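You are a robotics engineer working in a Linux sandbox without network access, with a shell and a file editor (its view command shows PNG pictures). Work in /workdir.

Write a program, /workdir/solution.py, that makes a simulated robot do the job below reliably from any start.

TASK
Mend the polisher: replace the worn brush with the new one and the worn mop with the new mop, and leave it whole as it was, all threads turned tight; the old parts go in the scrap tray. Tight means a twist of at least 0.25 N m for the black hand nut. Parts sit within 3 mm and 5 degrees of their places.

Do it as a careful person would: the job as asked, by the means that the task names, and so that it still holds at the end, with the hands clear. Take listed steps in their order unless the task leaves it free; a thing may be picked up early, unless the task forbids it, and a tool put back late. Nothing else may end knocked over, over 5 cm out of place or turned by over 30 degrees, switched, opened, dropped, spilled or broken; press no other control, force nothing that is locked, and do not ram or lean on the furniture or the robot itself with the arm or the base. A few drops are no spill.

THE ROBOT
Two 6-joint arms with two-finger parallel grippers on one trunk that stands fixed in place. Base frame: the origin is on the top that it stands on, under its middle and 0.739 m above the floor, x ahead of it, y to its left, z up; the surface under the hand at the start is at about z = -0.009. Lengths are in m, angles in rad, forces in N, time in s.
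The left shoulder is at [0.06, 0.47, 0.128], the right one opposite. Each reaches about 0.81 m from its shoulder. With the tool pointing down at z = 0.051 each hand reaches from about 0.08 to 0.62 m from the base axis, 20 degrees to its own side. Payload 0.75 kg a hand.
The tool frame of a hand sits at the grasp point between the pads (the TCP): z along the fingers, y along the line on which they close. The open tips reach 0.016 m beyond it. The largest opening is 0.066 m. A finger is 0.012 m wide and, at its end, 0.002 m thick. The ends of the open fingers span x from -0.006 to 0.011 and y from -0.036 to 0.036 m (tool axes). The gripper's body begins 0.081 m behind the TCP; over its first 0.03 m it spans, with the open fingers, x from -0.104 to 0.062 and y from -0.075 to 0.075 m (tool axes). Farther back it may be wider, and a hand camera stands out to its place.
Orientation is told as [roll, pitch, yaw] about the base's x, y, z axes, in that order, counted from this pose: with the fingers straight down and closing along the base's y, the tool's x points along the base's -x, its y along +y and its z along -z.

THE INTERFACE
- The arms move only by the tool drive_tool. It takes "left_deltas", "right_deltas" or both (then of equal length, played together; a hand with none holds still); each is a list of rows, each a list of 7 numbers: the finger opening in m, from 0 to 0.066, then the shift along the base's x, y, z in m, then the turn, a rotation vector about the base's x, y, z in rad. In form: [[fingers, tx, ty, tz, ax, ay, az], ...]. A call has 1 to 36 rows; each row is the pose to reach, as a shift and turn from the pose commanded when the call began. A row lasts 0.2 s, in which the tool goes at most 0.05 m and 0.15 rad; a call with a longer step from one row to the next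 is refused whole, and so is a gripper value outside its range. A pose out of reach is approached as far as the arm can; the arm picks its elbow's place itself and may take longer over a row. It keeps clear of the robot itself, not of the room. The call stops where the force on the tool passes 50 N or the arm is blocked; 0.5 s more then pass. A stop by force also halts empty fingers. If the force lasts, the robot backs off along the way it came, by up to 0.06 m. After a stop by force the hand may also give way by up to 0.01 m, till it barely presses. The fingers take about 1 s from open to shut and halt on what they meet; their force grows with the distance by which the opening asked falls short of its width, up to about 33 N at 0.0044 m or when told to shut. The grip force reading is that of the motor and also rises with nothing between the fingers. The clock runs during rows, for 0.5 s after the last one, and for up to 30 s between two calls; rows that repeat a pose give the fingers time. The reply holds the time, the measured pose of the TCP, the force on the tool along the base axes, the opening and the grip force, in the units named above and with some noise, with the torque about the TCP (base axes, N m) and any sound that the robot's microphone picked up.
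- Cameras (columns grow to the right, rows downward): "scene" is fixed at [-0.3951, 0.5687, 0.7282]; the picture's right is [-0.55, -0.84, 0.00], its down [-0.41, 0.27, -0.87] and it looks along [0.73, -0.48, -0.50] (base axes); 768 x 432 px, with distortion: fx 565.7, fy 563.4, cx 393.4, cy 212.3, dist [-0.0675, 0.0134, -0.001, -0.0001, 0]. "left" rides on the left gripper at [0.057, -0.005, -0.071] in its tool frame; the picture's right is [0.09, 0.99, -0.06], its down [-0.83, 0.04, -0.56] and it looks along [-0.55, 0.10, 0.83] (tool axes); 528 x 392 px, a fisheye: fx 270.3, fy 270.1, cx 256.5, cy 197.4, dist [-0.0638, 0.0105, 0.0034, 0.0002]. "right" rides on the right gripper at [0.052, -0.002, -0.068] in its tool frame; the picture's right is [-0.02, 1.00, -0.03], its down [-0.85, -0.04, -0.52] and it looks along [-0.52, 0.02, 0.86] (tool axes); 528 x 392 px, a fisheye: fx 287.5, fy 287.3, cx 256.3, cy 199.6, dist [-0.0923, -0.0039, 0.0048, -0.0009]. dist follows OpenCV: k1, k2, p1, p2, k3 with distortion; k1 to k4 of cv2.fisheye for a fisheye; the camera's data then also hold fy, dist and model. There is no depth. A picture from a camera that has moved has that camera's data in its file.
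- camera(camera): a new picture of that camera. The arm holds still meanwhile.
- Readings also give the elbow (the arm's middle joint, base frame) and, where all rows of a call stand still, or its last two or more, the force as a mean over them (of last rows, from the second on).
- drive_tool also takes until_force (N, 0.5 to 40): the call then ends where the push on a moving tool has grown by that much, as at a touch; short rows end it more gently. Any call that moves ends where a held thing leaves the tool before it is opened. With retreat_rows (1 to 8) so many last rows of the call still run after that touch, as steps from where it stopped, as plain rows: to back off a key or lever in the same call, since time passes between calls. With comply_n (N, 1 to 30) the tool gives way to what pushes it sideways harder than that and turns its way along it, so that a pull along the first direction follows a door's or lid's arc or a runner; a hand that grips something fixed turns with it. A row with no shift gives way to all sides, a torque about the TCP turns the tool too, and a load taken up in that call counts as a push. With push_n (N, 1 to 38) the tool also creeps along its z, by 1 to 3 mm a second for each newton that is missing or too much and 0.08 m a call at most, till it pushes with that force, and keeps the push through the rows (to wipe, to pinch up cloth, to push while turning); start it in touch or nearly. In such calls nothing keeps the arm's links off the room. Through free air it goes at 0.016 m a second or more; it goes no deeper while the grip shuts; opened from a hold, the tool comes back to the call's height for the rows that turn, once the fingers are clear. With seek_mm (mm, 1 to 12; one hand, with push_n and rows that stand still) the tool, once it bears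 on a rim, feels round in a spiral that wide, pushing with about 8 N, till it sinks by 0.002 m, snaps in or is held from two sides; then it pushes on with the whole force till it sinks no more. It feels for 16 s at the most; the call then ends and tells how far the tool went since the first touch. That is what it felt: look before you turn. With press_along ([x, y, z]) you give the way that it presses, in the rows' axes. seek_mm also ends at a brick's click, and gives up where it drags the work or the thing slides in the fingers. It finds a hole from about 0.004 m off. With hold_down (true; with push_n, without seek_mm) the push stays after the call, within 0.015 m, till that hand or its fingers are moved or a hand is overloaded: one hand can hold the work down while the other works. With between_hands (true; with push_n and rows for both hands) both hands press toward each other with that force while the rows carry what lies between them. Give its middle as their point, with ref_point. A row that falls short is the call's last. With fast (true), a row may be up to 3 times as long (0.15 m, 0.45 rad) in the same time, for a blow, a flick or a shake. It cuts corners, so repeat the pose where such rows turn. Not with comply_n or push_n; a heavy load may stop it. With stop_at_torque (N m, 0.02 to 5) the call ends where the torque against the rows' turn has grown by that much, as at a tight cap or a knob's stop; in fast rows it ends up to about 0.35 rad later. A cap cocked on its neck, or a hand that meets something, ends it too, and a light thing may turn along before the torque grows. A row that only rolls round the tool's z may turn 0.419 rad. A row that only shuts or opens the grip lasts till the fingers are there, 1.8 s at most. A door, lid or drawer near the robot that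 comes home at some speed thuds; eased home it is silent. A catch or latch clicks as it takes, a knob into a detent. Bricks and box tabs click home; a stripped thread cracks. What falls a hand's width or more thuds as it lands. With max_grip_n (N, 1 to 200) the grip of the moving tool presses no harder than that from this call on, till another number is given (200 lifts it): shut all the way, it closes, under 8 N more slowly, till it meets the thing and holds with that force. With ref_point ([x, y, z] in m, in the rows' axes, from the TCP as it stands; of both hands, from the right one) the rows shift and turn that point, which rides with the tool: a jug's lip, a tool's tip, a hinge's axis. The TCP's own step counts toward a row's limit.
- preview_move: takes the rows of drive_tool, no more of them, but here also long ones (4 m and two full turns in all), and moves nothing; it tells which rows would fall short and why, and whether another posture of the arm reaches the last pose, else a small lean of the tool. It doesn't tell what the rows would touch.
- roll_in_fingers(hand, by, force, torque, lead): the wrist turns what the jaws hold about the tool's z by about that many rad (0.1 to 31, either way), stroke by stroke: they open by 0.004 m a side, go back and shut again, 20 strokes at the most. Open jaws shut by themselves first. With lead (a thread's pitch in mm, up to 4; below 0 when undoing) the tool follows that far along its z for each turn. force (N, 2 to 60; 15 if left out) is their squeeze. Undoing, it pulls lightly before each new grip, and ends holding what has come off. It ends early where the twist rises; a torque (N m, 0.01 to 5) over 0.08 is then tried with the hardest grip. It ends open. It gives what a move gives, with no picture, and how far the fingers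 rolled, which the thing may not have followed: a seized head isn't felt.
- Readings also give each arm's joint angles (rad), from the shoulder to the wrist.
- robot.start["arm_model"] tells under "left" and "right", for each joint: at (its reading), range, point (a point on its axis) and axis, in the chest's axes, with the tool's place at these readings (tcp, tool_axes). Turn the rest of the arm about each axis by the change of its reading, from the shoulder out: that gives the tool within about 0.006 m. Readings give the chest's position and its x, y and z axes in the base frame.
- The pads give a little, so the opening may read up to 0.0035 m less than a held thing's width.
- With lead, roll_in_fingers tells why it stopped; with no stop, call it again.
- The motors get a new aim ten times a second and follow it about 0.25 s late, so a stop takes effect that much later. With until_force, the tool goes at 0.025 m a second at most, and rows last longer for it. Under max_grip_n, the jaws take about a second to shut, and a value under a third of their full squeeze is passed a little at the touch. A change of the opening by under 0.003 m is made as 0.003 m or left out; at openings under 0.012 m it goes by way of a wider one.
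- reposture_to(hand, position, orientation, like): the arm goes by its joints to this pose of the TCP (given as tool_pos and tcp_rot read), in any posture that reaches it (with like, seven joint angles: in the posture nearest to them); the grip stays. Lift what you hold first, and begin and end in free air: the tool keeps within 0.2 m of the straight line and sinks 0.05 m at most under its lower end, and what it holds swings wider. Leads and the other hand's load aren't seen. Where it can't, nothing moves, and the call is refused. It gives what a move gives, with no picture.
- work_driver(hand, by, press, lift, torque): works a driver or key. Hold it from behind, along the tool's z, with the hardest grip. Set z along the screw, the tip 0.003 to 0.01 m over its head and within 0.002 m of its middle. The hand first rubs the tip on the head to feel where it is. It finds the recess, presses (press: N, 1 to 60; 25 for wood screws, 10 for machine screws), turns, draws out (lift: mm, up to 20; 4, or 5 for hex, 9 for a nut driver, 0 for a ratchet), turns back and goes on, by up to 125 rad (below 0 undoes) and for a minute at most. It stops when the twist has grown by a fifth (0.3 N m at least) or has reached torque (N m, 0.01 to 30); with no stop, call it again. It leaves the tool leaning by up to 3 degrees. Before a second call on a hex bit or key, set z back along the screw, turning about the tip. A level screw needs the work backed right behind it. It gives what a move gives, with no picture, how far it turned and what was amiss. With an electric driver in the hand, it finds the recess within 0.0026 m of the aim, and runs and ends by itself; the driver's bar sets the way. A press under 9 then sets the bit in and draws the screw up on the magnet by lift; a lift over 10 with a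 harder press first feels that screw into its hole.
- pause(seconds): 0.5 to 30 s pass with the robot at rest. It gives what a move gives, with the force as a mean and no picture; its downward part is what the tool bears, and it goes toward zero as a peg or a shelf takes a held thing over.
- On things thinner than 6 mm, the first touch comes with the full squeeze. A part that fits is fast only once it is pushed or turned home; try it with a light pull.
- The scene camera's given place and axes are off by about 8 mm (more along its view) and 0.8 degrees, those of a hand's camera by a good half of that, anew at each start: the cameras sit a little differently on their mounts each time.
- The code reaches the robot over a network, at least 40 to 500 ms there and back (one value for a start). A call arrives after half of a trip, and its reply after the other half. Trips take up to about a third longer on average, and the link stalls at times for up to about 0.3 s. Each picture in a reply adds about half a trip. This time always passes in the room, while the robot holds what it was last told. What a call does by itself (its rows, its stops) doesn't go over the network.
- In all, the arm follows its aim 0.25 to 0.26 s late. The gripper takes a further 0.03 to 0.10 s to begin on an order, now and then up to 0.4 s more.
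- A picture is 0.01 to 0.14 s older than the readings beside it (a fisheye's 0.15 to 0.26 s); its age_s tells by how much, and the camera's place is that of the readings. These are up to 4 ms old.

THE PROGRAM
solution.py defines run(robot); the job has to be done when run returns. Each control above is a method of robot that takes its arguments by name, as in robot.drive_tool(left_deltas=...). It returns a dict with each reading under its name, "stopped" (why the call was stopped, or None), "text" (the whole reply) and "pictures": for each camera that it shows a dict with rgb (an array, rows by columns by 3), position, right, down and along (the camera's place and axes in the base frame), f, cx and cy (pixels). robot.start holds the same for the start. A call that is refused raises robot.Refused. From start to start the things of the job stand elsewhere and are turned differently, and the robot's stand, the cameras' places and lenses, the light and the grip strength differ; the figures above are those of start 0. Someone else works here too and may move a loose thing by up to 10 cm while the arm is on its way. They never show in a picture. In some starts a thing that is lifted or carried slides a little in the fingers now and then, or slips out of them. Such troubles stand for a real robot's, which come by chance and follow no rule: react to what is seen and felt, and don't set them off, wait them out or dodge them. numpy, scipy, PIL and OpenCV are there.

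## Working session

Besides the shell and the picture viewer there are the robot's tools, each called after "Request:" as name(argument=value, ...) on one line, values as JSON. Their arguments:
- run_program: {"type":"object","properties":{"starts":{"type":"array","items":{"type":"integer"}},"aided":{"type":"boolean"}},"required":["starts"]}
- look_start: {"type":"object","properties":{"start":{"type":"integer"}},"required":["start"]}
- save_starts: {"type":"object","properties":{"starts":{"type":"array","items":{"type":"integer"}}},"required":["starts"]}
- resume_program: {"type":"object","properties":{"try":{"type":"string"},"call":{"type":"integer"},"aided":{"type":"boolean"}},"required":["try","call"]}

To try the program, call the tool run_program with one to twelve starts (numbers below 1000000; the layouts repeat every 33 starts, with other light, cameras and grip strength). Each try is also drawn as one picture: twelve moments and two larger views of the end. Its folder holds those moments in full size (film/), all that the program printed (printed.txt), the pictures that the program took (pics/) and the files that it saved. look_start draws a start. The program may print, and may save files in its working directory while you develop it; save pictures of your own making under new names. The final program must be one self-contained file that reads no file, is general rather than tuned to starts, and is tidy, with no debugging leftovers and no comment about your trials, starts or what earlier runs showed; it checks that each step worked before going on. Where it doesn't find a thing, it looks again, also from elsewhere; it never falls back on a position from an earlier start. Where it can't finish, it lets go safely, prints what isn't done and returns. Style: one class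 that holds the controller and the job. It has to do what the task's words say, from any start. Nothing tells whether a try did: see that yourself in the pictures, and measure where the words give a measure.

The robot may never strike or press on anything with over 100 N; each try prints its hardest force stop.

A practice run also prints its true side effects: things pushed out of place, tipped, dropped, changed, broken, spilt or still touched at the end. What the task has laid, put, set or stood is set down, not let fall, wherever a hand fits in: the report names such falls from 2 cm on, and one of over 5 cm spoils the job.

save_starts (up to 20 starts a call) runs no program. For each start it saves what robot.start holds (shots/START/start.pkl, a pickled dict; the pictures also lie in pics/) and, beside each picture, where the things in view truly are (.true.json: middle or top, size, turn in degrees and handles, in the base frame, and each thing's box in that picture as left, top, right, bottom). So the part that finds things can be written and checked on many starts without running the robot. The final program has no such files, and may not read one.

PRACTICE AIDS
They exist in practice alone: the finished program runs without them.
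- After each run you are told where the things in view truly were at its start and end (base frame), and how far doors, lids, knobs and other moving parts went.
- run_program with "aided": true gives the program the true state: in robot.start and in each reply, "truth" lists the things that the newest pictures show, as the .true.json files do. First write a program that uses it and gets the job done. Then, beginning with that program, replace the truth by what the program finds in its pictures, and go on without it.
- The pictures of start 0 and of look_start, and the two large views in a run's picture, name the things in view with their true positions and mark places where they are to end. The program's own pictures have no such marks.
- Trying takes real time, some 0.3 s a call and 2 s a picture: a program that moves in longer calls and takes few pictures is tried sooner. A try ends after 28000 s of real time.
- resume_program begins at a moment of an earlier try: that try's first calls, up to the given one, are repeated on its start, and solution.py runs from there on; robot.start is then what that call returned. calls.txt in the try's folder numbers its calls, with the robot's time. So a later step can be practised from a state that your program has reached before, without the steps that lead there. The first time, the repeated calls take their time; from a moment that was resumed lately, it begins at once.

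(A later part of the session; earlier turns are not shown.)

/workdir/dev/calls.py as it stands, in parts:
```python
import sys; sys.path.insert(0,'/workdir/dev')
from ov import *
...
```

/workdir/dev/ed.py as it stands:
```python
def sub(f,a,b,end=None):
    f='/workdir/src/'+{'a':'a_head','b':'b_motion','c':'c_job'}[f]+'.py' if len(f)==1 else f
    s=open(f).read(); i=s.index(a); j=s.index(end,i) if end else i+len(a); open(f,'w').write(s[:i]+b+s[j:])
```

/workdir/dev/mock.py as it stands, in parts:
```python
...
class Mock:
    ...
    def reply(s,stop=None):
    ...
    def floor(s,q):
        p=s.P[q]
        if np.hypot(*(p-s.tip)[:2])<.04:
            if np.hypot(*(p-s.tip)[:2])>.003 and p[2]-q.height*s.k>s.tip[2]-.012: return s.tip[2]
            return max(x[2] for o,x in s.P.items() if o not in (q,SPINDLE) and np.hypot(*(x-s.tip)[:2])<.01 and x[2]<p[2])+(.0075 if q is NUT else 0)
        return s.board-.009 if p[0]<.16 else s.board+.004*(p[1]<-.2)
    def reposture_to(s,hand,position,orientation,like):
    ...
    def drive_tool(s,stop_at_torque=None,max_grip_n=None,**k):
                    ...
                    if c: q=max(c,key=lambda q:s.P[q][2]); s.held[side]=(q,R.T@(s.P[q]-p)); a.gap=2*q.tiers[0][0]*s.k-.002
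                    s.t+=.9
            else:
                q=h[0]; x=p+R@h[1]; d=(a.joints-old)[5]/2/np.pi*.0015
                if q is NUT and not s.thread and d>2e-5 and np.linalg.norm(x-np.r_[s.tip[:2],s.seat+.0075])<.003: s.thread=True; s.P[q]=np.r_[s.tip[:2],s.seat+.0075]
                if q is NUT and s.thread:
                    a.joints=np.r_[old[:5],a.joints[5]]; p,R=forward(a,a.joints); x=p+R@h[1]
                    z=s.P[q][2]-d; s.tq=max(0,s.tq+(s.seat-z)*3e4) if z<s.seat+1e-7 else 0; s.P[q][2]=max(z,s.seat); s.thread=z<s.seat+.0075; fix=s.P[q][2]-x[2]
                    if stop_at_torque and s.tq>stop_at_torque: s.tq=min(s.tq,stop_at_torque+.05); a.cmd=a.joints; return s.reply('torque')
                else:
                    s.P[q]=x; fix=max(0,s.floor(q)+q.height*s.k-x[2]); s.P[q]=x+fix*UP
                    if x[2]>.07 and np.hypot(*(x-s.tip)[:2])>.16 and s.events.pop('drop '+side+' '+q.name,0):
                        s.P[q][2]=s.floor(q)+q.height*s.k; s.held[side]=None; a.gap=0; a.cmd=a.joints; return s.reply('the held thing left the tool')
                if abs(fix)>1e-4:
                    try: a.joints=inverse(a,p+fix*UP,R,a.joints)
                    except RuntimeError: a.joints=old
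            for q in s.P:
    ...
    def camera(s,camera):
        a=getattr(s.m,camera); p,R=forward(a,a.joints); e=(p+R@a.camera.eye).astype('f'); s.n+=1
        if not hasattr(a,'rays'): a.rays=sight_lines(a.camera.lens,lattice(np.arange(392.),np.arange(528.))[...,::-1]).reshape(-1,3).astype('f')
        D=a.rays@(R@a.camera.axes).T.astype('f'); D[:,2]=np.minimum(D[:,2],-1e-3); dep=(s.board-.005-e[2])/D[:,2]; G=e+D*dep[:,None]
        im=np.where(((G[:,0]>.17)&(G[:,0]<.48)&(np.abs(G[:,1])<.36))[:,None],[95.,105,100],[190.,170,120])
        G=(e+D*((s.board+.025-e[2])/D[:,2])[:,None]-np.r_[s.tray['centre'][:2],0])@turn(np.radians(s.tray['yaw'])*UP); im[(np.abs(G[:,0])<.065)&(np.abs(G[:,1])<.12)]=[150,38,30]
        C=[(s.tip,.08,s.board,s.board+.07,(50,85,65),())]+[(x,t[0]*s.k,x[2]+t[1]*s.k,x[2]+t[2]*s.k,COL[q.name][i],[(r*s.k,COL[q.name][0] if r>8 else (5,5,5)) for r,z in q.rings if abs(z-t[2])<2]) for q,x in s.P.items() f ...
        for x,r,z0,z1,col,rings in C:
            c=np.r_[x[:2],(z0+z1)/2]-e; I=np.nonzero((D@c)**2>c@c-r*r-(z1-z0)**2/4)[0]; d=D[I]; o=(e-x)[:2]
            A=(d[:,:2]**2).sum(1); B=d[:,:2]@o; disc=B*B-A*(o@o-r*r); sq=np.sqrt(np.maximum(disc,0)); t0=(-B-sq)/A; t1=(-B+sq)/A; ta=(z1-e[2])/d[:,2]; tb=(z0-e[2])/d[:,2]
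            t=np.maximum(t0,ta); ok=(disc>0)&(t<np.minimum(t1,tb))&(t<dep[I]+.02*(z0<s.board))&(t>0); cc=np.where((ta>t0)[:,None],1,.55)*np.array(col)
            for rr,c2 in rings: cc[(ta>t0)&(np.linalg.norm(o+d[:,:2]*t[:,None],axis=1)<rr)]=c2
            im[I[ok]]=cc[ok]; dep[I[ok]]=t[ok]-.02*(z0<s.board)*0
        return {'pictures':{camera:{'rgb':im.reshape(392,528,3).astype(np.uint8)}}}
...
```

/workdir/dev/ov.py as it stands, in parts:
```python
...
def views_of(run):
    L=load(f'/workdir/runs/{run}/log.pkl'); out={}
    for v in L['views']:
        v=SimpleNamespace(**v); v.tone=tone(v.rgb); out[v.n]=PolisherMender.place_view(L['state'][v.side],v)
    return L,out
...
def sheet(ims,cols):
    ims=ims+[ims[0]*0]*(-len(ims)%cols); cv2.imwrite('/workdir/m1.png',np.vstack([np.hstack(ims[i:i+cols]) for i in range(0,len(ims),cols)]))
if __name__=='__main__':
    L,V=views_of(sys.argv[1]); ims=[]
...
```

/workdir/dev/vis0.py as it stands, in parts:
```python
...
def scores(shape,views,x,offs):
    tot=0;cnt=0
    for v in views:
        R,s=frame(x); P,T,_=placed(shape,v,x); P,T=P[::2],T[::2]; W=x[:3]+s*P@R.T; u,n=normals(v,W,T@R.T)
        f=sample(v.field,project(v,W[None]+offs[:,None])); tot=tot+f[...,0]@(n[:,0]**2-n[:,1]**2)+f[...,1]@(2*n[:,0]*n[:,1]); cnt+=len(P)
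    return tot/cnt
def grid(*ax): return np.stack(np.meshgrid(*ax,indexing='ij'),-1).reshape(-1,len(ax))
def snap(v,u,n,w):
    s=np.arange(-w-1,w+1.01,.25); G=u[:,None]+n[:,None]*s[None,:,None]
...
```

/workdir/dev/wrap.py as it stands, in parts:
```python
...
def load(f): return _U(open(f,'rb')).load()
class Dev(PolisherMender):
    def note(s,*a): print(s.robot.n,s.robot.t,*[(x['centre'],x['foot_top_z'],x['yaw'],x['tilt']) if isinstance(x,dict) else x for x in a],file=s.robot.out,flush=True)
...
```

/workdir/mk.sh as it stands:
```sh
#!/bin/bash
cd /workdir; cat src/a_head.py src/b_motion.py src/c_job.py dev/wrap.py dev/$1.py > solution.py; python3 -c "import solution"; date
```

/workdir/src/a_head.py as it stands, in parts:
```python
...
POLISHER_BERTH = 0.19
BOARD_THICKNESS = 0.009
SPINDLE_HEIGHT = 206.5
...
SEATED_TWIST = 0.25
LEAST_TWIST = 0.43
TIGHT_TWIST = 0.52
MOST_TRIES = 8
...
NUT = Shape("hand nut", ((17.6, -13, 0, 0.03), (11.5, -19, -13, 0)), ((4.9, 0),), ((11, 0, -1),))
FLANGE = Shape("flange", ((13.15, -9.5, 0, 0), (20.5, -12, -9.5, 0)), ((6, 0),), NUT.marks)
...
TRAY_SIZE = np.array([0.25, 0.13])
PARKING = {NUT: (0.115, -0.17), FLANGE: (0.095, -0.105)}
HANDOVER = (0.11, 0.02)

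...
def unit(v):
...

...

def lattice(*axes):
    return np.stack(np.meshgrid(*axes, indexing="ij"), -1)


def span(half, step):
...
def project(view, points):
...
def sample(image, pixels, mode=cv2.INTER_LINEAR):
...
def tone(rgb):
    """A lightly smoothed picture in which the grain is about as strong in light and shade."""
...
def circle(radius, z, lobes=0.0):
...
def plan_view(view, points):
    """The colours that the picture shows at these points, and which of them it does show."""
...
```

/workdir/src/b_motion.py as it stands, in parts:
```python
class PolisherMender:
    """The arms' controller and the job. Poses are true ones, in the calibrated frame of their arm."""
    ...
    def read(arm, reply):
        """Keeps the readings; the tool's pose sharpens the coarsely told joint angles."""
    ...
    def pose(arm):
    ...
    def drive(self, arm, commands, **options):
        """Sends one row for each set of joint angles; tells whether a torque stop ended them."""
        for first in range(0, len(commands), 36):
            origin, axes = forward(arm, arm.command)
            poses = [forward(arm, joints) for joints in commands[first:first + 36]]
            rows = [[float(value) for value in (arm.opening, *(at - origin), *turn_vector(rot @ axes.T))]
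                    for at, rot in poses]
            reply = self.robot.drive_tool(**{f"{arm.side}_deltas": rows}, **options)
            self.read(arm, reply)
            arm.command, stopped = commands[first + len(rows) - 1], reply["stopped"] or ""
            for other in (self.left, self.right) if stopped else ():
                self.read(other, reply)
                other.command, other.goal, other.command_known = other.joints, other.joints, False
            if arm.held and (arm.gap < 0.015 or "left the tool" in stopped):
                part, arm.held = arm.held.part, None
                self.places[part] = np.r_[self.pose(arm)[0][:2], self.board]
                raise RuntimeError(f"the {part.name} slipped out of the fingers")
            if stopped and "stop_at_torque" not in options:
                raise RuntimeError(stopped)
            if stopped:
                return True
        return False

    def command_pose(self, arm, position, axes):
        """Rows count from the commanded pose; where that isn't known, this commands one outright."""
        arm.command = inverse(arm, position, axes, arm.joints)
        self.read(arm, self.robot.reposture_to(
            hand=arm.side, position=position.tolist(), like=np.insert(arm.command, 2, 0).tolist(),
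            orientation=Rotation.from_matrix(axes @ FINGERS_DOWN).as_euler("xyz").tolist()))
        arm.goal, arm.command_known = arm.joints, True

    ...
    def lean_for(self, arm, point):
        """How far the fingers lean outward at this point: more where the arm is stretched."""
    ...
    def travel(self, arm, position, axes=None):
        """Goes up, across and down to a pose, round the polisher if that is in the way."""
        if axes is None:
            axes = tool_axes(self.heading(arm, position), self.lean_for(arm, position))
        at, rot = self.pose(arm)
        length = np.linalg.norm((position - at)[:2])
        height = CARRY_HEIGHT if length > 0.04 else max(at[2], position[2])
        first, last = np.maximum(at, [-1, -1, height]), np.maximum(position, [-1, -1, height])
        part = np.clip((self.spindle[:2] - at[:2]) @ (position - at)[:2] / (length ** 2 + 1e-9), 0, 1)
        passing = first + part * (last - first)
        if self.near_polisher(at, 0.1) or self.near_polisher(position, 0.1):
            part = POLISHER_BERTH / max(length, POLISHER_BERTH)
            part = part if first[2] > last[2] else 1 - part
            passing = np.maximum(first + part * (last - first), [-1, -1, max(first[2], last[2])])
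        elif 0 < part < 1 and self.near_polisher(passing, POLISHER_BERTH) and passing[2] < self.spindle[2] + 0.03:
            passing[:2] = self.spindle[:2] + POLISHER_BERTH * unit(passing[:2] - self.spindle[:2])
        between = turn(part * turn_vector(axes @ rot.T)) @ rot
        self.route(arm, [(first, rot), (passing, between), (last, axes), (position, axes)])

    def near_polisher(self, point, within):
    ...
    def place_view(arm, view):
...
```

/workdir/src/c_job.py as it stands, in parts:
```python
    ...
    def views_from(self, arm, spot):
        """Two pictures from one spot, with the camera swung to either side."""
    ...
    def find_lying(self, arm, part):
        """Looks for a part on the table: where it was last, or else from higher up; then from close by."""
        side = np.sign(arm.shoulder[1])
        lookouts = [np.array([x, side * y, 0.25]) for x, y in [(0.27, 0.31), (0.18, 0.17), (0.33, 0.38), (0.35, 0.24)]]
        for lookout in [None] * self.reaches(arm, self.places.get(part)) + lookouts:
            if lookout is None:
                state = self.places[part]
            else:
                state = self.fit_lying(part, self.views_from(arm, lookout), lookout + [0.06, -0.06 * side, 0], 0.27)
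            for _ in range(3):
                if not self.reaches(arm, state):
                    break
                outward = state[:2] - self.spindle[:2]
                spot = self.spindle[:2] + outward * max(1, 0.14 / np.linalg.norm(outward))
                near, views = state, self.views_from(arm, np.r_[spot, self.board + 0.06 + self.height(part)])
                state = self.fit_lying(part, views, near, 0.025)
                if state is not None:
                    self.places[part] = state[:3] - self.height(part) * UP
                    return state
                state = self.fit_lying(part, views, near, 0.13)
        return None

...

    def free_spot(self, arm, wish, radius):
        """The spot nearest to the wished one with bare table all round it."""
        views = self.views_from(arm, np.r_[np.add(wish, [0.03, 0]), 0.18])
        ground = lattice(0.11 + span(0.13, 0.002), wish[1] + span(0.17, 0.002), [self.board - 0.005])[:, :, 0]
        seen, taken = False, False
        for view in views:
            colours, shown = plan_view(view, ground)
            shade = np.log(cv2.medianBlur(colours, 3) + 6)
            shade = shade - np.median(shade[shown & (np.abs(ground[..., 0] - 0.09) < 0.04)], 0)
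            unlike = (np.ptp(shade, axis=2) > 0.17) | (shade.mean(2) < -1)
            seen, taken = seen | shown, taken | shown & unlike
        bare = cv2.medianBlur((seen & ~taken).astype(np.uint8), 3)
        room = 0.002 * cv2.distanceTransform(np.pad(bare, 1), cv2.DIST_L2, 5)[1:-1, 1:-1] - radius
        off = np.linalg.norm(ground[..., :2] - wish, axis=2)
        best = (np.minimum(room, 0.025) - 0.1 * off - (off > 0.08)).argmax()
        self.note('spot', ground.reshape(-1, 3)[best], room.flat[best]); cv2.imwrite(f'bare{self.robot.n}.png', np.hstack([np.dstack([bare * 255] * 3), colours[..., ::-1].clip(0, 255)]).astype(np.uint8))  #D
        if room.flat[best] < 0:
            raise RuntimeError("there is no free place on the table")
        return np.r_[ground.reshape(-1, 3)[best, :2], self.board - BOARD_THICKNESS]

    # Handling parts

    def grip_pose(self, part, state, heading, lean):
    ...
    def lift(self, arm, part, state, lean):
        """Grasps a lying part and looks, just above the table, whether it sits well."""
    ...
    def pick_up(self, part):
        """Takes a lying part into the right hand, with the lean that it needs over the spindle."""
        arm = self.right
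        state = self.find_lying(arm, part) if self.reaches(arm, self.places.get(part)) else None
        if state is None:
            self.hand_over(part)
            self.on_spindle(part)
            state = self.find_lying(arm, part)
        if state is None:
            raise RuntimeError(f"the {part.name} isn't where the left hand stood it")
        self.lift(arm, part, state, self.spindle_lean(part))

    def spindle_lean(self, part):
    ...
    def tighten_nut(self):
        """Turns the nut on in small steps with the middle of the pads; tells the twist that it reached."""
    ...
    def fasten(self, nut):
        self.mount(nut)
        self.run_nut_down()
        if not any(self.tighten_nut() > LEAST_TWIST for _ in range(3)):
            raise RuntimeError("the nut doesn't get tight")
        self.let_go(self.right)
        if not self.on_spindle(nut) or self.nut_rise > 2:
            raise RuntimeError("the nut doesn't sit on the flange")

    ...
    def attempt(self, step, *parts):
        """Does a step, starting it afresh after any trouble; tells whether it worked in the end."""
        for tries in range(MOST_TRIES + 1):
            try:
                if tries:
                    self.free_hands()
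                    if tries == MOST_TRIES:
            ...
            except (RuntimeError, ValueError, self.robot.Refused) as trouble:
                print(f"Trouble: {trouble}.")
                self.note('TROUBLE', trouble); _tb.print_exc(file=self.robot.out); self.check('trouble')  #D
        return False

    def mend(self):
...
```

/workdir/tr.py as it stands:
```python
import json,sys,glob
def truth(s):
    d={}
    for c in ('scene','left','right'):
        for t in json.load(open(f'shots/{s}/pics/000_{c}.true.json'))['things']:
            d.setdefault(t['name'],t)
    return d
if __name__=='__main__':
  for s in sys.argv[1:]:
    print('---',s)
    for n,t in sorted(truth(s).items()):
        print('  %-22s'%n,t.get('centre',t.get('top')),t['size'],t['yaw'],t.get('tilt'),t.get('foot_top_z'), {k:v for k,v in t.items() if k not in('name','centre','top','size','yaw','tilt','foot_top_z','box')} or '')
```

Request:
run_program(starts=[15], aided=true)

```text
start 15: the program ran to its end; ended at 38 s after 393 calls; force stops 0; side effects: none; picture: runs/025_start15/film.png
truly, at the start (base frame, m): black disc brush middle [0.335, 0.007, 0.104], turned -97.0 degrees; new brush middle [0.196, 0.148, 0.025], turned -17.0 degrees; new mop middle [0.144, 0.274, 0.022], turned 86.0 degrees; steel flange middle [0.335, 0.007, 0.187], turned -97.0 degrees; black hand nut middle [0.335, 0.007, 0.203], turned 4.0 degrees; worn brush middle [0.335, 0.007, 0.136], turned -97.0 degrees; worn mop middle [0.335, 0.007, 0.167], turned -97.0 degrees; scrap top [0.353, -0.309, 0.012], turned 97.0 degrees; shoe polisher middle [0.335, 0.007, 0.108], turned -97.0 degrees; scrap tray middle [0.353, -0.309, 0.022], turned 97.0 degrees; polisher work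 board middle [0.318, -0.014, 0.004], turned -83.0 degrees; polisher leaflet middle [0.545, 0.312, 0.133], turned -82.0 degrees
truly, at the end (base frame, m): black disc brush middle [0.335, 0.007, 0.104], turned -97.0 degrees; new brush middle [0.196, 0.148, 0.025], turned -17.0 degrees; new mop middle [0.144, 0.274, 0.022], turned 86.0 degrees; steel flange middle [0.335, 0.007, 0.187], turned -97.0 degrees; black hand nut middle [0.335, 0.007, 0.203], turned 4.0 degrees; worn brush middle [0.335, 0.007, 0.136], turned -97.0 degrees; worn mop middle [0.335, 0.007, 0.167], turned -97.0 degrees; scrap top [0.353, -0.309, 0.012], turned 97.0 degrees; scrap tray middle [0.353, -0.309, 0.022], turned 97.0 degrees; shoe polisher middle [0.335, 0.007, 0.108], turned -97.0 degrees; polisher work board middle [0.318, -0.014, 0.004], turned -83.0 degrees; polisher leaflet middle [0.545, 0.312, 0.133], turned -82.0 degrees
```

```bash
cd /workdir && cut -c1-900 runs/025_start15/pv.txt
```

```text
{'stopped': None, 'text': 'every row is in reach', 'every row is in reach': '', 'pictures': {}}
{'stopped': None, 'text': "right hand would fall short: row 1 (row 1: the arm would meet the robot's body; short by 0.048 m and 0.122 rad; no clear posture reaches the last pose from here)", 'right hand would fall short': "row 1 (row 1: the arm would meet the robot's body; short by 0.048 m and 0.122 rad; no clear posture reaches the last pose from here)", 'pictures': {}}
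-135 0.07 0.02 xxxxxxxxxxx..
-135 0.07 0.08 xxxxxxxxxxx..
-135 0.09 0.02 xx.xxxxxxxx..
-135 0.09 0.08 xxxxxxxxxxx..
-135 0.11 0.02 ...xxxx......
-135 0.11 0.08 x..xxxx.xx...
-90 0.07 0.02 xxxxxxxxxxx..
-90 0.07 0.08 xxxx..xxxxx..
-90 0.09 0.02 xxxx.xxxxxx..
-90 0.09 0.08 ..x...xx..x..
-90 0.11 0.02 ......x......
-90 0.11 0.08 ......xx.....
-45 0.07 0.02 xxxxxxxxxxx..
-45 0.07 0.08 .x.xxx..xx...
-45 0.09 0.02 xxxxxxx.xxx..
-45 0.09 0.08 .........x...
-45 0.11 0.02 .............
-45 0.11 0.08 .............
0 0.07 0.02 xxxxxxxxxxx..
0 0.07 0.08 x....xxx.xx..
0 0.09 0.02 x.xxxxxxx.xx.
0 0.09 0.08 .............
0 0.11 0.02 .............
0 0.11 0.08 .............
45 0.07 0.02 xxxxxxxxxxx..
45 0.07 0.08 xx.xx.xxxxx..
45 0.09 0.02 xxxxxxxxxxx..
45 0.09 0.08 .............
45 0.11 0.02 .x.....x.....
45 0.11 0.08 .............
```

```bash
cd /workdir && python3 - <<'E'
import sys; sys.path.insert(0,'dev')
from ed import sub
sub('a',"PARKING = {NUT: (0.115, -0.17), FLANGE: (0.095, -0.105)}","PARKING = {NUT: (0.115, -0.185), FLANGE: (0.115, -0.115)}")
sub('a',"HANDOVER = (0.11, 0.02)","HANDOVER = (0.125, 0.02)")
sub('a',"BOARD_THICKNESS =","TRUNK_BERTH = 0.115\nBOARD_THICKNESS =")
sub('a',"LEAST_TWIST = 0.43\n","LEAST_TWIST = 0.35\nFIRM_TWIST = 0.44\n")
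sub('a','''def lattice(*axes):''','''def kept_off(point, middle, berth):
    """The point, moved straight away from the middle if it is nearer than the berth."""
    return middle + unit(point - middle) * max(np.linalg.norm(point - middle), berth)


def lattice(*axes):''')
sub('b','''            arm.command, stopped = commands''','''            arm.command, stopped = commands[first + len(rows) - 1], reply["stopped"] or ""
            if "out of reach" in reply["text"]:
                stopped = f"the {arm.side} hand fell short of its aim"
            if stopped:
                self.forget_commands()
            if arm.held and (arm.gap < 0.015 or "left the tool" in stopped):
                part, arm.held = arm.held.part, None
                self.places[part] = np.r_[self.pose(arm)[0][:2], self.board]
                raise RuntimeError(f"the {part.name} slipped out of the fingers")
            if "the torque grew" in stopped:
                return True
            if stopped:
                raise RuntimeError(stopped)
        return False

    def forget_commands(self):
        """After a stop, both arms are commanded to about where they stand."""
        for arm in (self.left, self.right):
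            arm.command, arm.goal, arm.command_known = arm.joints, arm.joints, False

''','    def command_pose')
sub('b',"passing[:2] = self.spindle[:2] + POLISHER_BERTH * unit(passing[:2] - self.spindle[:2])","passing[:2] = kept_off(passing[:2], self.spindle[:2], POLISHER_BERTH)")
sub('b',"elif 0 < part < 1 and self.near_polisher(passing, POLISHER_BERTH) and passing[2]","elif 0 < part < 1 and passing[2]")
sub('c','''                outward = state[:2] - self.spindle[:2]
                spot = self.spindle[:2] + outward * max(1, 0.14 / np.linalg.norm(outward))
''','''                spot = kept_off(kept_off(state[:2], self.spindle[:2], 0.14), np.zeros(2), TRUNK_BERTH)
''')
sub('c','''        best = (np.minimum(room, 0.025) - 0.1 * off - (off > 0.08)).argmax()
''','''        clear = np.linalg.norm(ground[..., :2], axis=2) - TRUNK_BERTH
        best = (np.minimum(room, 0.025) + 0.4 * np.minimum(clear, 0.035) - 0.1 * off - (off > 0.08) - (clear < 0)).argmax()
''')
sub('c','''        if not any(self.tighten_nut() > LEAST_TWIST for _ in range(3)):
''','''        if not any(self.tighten_nut() > least for least in (FIRM_TWIST, FIRM_TWIST, LEAST_TWIST, LEAST_TWIST)):
''')
sub('c','''                print(f"Trouble: {trouble}.")
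''','''                print(f"Trouble: {trouble}.")
                if isinstance(trouble, self.robot.Refused):
                    self.forget_commands()
''')
sub('dev/mock.py',"return s.reply('torque')","return s.reply('the torque grew')")
E
./mk.sh x7; grep -h " spot " runs/02[34]_*/notes.txt | awk '{print $4,$5,$6,$7,$8,$9}' | tr -d '[]' | awk '{printf "(%.3f %.3f %.0f) ",$1,$2,$4*1000}'; python3 - <<'E'
from tr import truth
import numpy as np
o=[]
for s in range(33):
    T=truth(s); b=T.get('polisher work board')
    if b:
        a=np.radians(b['yaw']+90); n=np.array([np.cos(a),np.sin(a)]); o.append((round(float(n@b['centre'][:2]-min(b['size'][:2])/2),3),s,round(np.degrees(a))))
print(); print(sorted(o)[:12])
E
```

```text
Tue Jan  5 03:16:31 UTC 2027
(0.114 -0.170 58) (0.094 -0.101 25) (0.120 0.000 25) (0.000 0.020 0) (0.118 0.002 25) (0.000 0.020 0) (0.120 0.000 25) (0.114 -0.170 49) (0.094 -0.105 27) (0.118 0.020 25) (0.120 0.022 25) (0.104 -0.160 25) (0.088 -0.093 25) (0.156 -0.024 23) (0.156 -0.024 22) (0.114 -0.170 79) (0.094 -0.105 34) (0.118 0.024 25) (0.120 0.024 25) (0.114 -0.170 61) (0.094 -0.105 25) (0.126 0.026 25) (0.128 0.022 25) (0.000 0.025 0) (0.114 -0.170 65) (0.094 -0.105 26) (0.120 -0.012 25) (0.122 -0.014 26) (0.114 -0.170 69) (0.094 -0.105 29) (0.122 0.018 25) (0.124 0.016 26) (0.114 -0.170 54) (0.094 -0.105 26) (0.126 -0.010 25) (0.126 -0.010 24) (0.114 -0.170 63) (0.094 -0.105 27) (0.116 0.000 26) (0.118 -0.002 25) (0.104 -0.162 25) (0.094 -0.093 25) (0.160 -0.020 20) (0.158 -0.020 18) (0.114 -0.170 60) (0.094 -0.105 34) (0.120 0.008 26) (0.120 0.010 25) (0.102 -0.158 25) (0.080 -0.093 25) (0.108 0.014 13) (0.106 0.024 12) (0.114 -0.170 64) (0.094 -0.105 29) (0.122 -0.012 26) (0.124 -0.012 26) (0.114 -0.170 58) (0.094 -0.103 25) (0.124 -0.014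 25) (0.126 -0.016 24) 
[(0.139, 27, -2), (0.144, 31, 5), (0.157, 28, 3), (0.169, 6, 0), (0.173, 15, 7), (0.177, 22, -2), (0.183, 30, 1), (0.184, 20, -2), (0.184, 26, -3), (0.187, 8, 2), (0.187, 17, 5), (0.192, 25, 1)]
```

```bash
cd /workdir && python3 - <<'E'
from tr import truth
import numpy as np,cv2,glob
for s in (27,31,28,6,15,22):
    T=truth(s); print(s,{k:(T[k]['centre'][:2]) for k in ('shoe polisher','new brush','new mop','scrap tray') if k in T})
ims=[cv2.imread(f) for r in ('024_start15','024_start9','024_start14') for f in sorted(glob.glob(f'runs/{r}/bare*.png'),key=lambda f:int(f.split('bare')[1][:-4]))[1:3]]
im=np.vstack([np.hstack(ims[i:i+2]) for i in (0,2,4)]); cv2.imwrite('m1.png',cv2.resize(im,None,fx=2,fy=2))
E
```

```text
27 {'shoe polisher': [0.303, -0.014], 'new brush': [0.242, 0.165], 'new mop': [0.297, 0.4], 'scrap tray': [0.273, -0.309]}
31 {'shoe polisher': [0.309, -0.035], 'new brush': [0.167, 0.271], 'new mop': [0.273, 0.424], 'scrap tray': [0.324, -0.317]}
28 {'shoe polisher': [0.305, -0.037], 'new brush': [0.188, 0.149], 'new mop': [0.198, 0.275], 'scrap tray': [0.311, -0.327]}
6 {'shoe polisher': [0.317, -0.058], 'new brush': [0.27, 0.15], 'new mop': [0.285, 0.412], 'scrap tray': [0.316, -0.313]}
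15 {'shoe polisher': [0.335, 0.007], 'new brush': [0.196, 0.148], 'new mop': [0.144, 0.274], 'scrap tray': [0.353, -0.309]}
22 {'shoe polisher': [0.337, -0.038], 'new brush': [0.236, 0.143], 'new mop': [0.252, 0.279], 'scrap tray': [0.302, -0.333]}
```

View /workdir/m1.png

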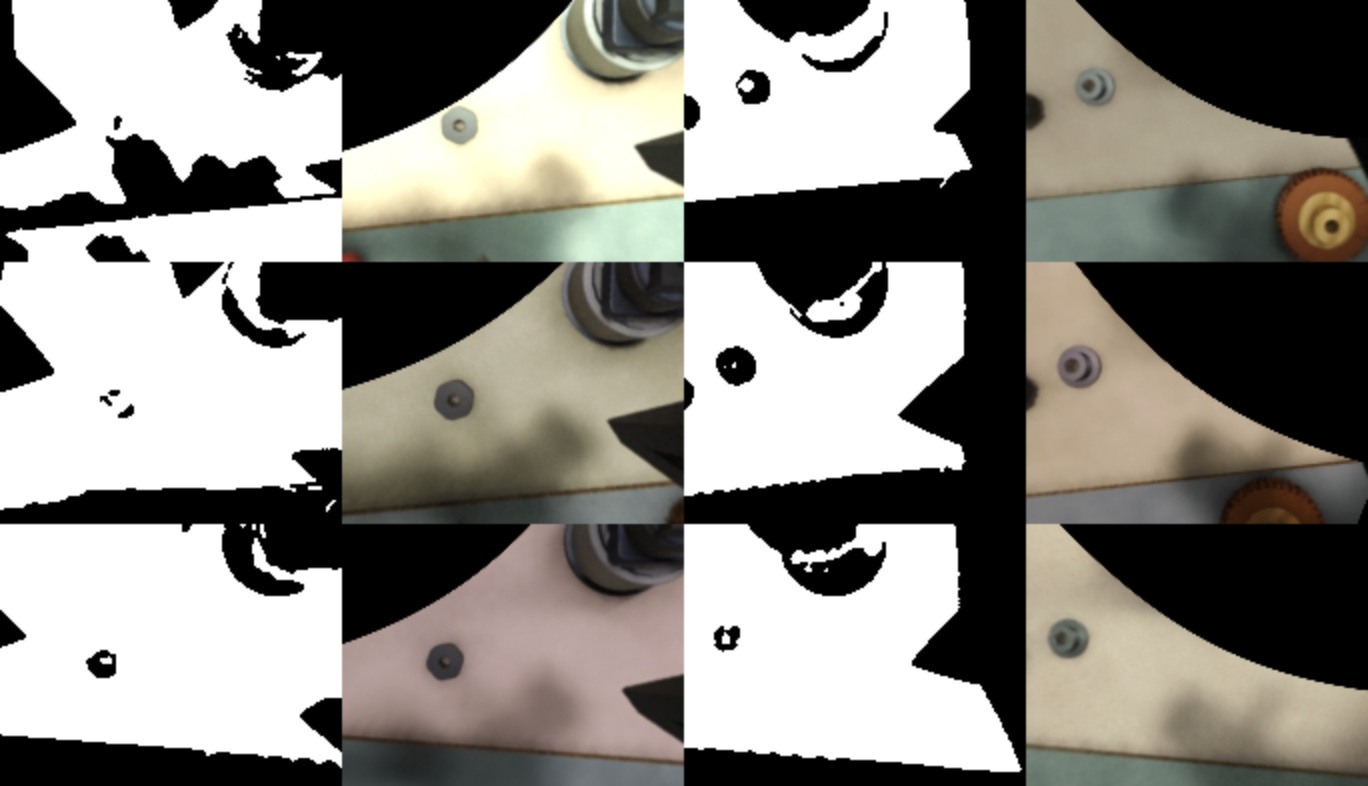

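```bash
cd /workdir && cat > dev/fs.py <<'E'
import sys,glob,pickle; sys.path.insert(0,'/workdir/dev')
from ov import *
def spot_views(run):
    L=load(f'/workdir/runs/{run}/log.pkl'); out=[]
    for v in L['views']:
        if 'free_spot' in v['by']:
            v=SimpleNamespace(**v); v.tone=tone(v.rgb); out.append(PolisherMender.place_view(L['state'][v.side],v))
    return L['state'],[out[i:i+2] for i in range(0,len(out),2)]
if __name__=='__main__':
    ims=[]
    for run in '019_start0 019_start8 019_start17 019_start22 020_start1 020_start2 023_start3 023_start7 023_start11 023_start13 024_start4 024_start9 024_start10 024_start12 024_start14 024_start15'.split():
        S,VV=spot_views(run)
        for views in VV[1:3]:
            ground=lattice(.15+span(.15,.002),-.06+span(.22,.002),[S['board']-.005])[:,:,0]
            e=np.max([np.linalg.norm(sample(v.field,project(v,ground)),axis=2) for v in views],0); seen=np.any([plan_view(v,ground)[1] for v in views],0)
            ims.append(np.dstack([(e<.05)*255,(e<.12)*255,(e<.25)*255]).astype(np.uint8)*seen[...,None]+np.uint8(90)*~seen[...,None])
    sheet([np.pad(i,((2,2),(2,2),(0,0))) for i in ims],6)
E
python3 dev/fs.py
```

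```text
(no output)
```

View /workdir/m1.png

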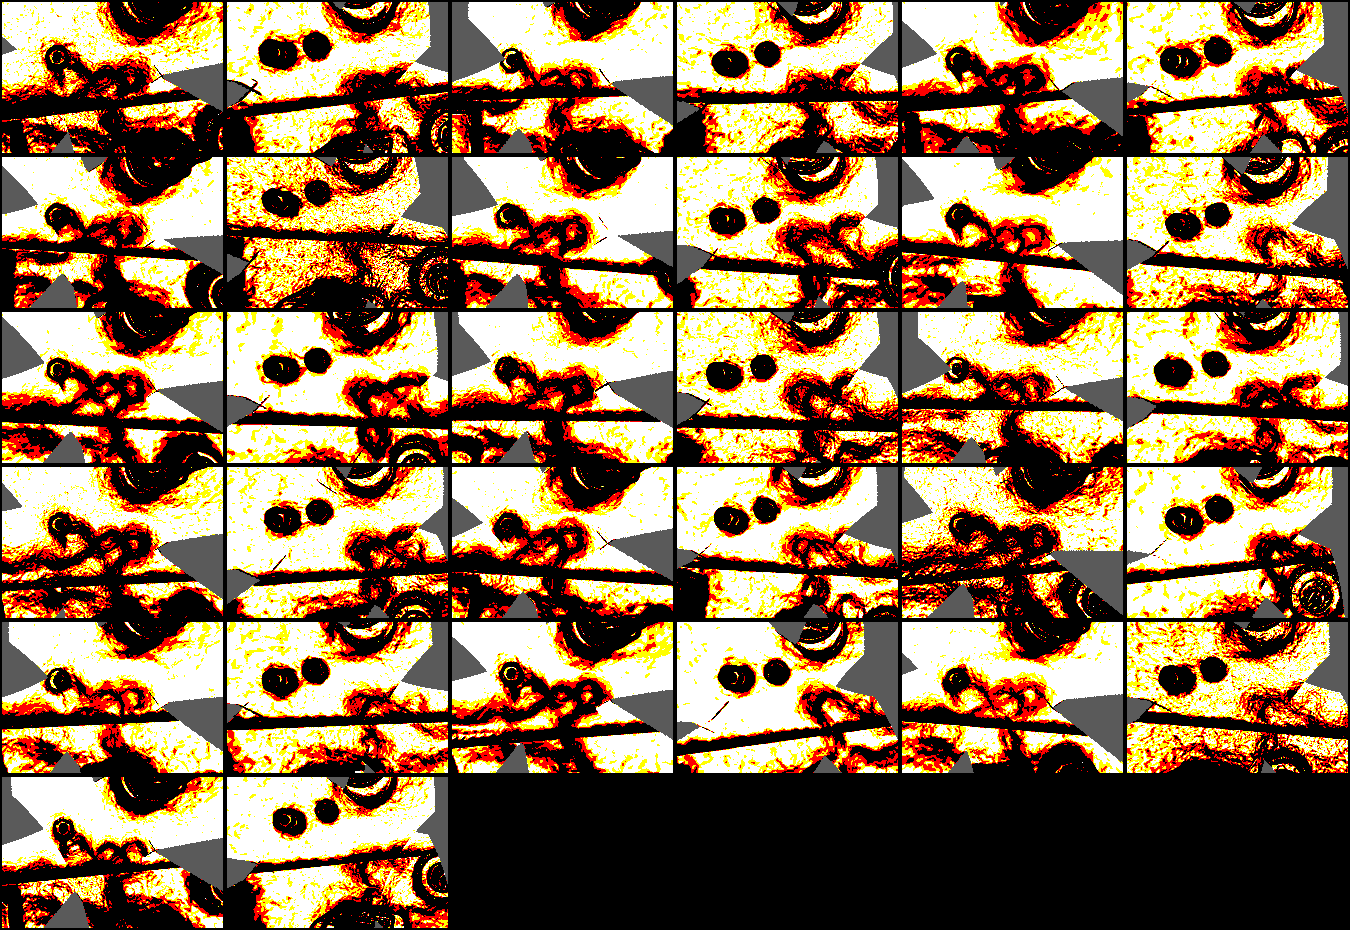

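```bash
cd /workdir && python3 - <<'E'
import sys; sys.path.insert(0,'dev')
from ed import sub
sub('dev/fs.py',"            e=np.max(","""            E=[]
            for v in views:
                c,sh=plan_view(v,ground); s=np.log(c+6); E.append(np.linalg.norm(cv2.GaussianBlur(s,(0,0),.6)-cv2.GaussianBlur(s,(0,0),1.3),axis=2)*cv2.erode(sh.astype(np.uint8),np.ones((9,9))))
            e=np.max(E,0); seen=np.any([plan_view(v,ground)[1] for v in views],0)
            ims.append(np.dstack([(e<.03)*255,(e<.045)*255,(e<.065)*255]).astype(np.uint8)*seen[...,None]+np.uint8(90)*~seen[...,None])
""","    sheet(")
E
python3 dev/fs.py
```

```text
(no output)
```

View /workdir/m1.png

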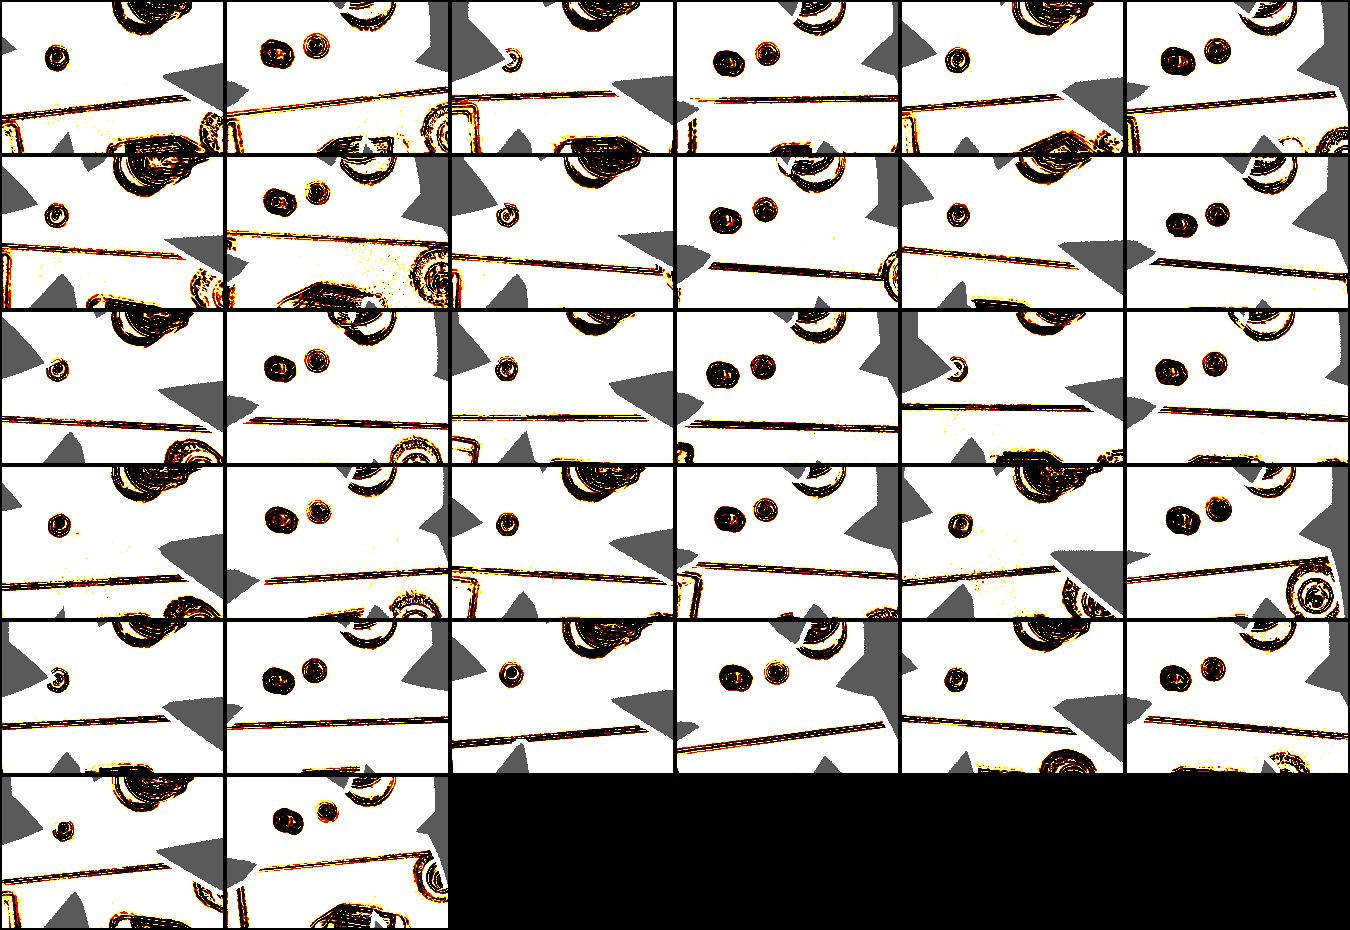

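```bash
cd /workdir && python3 - <<'E'
import sys; sys.path.insert(0,'dev')
from ed import sub
sub('a',"TRUNK_BERTH = 0.115","TRUNK_BERTH = 0.12")
s=open('src/a_head.py').read().rstrip('\n')+'''


def crispness(view, ground):
    """How crisp an edge the picture shows at each point of a grid, or -1 where it shows nothing."""
    colours, shown = plan_view(view, ground)
    shade = np.log(colours + 6)
    detail = np.linalg.norm(cv2.GaussianBlur(shade, (0, 0), 0.6) - cv2.GaussianBlur(shade, (0, 0), 1.3), axis=2)
    return np.where(cv2.erode(shown * 1.0, np.ones((9, 9))), cv2.GaussianBlur(detail, (0, 0), 0.8), -1)


'''
open('src/a_head.py','w').write(s)
sub('c','''    def free_spot(self''','''    def free_spot(self, arm, wish, radius):
        """A flat, bare spot near the wished one, in good reach and clear of the trunk and the polisher."""
        views = self.views_from(arm, np.r_[np.add(wish, [0.03, 0]), 0.18])
        ground = lattice(0.15 + span(0.15, 0.002), span(0.22, 0.002) - 0.06, [self.board - 0.005])[:, :, 0]
        edges = np.max([crispness(view, ground) for view in views], 0)
        beside = ground - self.spindle[:3]
        lines = (beside @ [1, slope, 0] + 0.16 + off for slope in span(0.2, 0.02) for off in span(0.04, 0.002))
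        on_board = max(lines, key=lambda line: edges[np.abs(line) < 0.003].clip(0, 0.1).mean())
        bare = (edges >= 0) & ((edges < 0.04) | (np.abs(on_board) < 0.012))
        room = 0.002 * cv2.distanceTransform(np.pad(bare, 1).astype(np.uint8), cv2.DIST_L2, 5)[1:-1, 1:-1] - radius
        room = np.minimum(room, np.maximum(on_board - 0.012, -on_board - radius))
        to_wish, to_trunk, to_spindle, to_right, to_own = (
            np.linalg.norm(ground[..., :2] - point[:2], axis=2)
            for point in (wish, (0, 0), self.spindle, self.right.shoulder, arm.shoulder))
        room[(to_trunk < TRUNK_BERTH) | (to_spindle < 0.165) | (to_right < 0.28) | (to_right > 0.58) | (to_own > 0.58)] = -1
        best = (np.minimum(room, 0.018) + 0.4 * np.minimum(to_trunk, 0.15) - 0.1 * to_wish).argmax()
        self.note('spot', ground.reshape(-1, 3)[best], room.flat[best], on_board.flat[best]); self.bare = cv2.circle(np.dstack([bare * 255, bare * 255 * (np.abs(on_board) > .002), (edges >= 0) * (room > -1) * 255]).astype(np.uint8), tuple(map(int, np.unravel_index(best, room.shape)[::-1])), int(radius / .002), (0, 160, 0), 1); cv2.imwrite(f'bare{self.robot.n}.png', self.bare)  #D
        if room.flat[best] < 0:
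            raise RuntimeError("there is no free place on the table")
        return np.r_[ground.reshape(-1, 3)[best, :2], self.board - BOARD_THICKNESS * (on_board.flat[best] < 0)]

''','    # Handling parts')
sub('c',"        self.lift(arm, part, state, self.spindle_lean(part))","        self.lift(arm, part, state, max(self.spindle_lean(part), self.lean_for(arm, state[:3])))")
sub('dev/mock.py',"return s.board-.009 if p[0]<.16 else s.board+.004*(p[1]<-.2)","return s.board-.009 if p[0]<s.tip[0]-.162 else s.board+.004*(p[1]<-.2)")
sub('dev/mock.py',"(G[:,0]>.17)","(G[:,0]>s.tip[0]-.162)")
sub('dev/fs.py',"        for views in VV[1:3]:","""        for views,side,wish,r in zip(VV[1:3],('right','left'),(PARKING[FLANGE],HANDOVER),(.025,.046)):
            m=Dev.__new__(Dev); vars(m).update(S); m.robot=SimpleNamespace(n=0,t=0,out=sys.stdout); m.views_from=lambda *a:views; m.note=lambda *a:None
            m.free_spot(getattr(m,side),wish,r); ims.append(m.bare)
""","    sheet(")
E
./mk.sh x7; python3 dev/fs.py; rm -f bare0.png
```

```text
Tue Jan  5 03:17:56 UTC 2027
```

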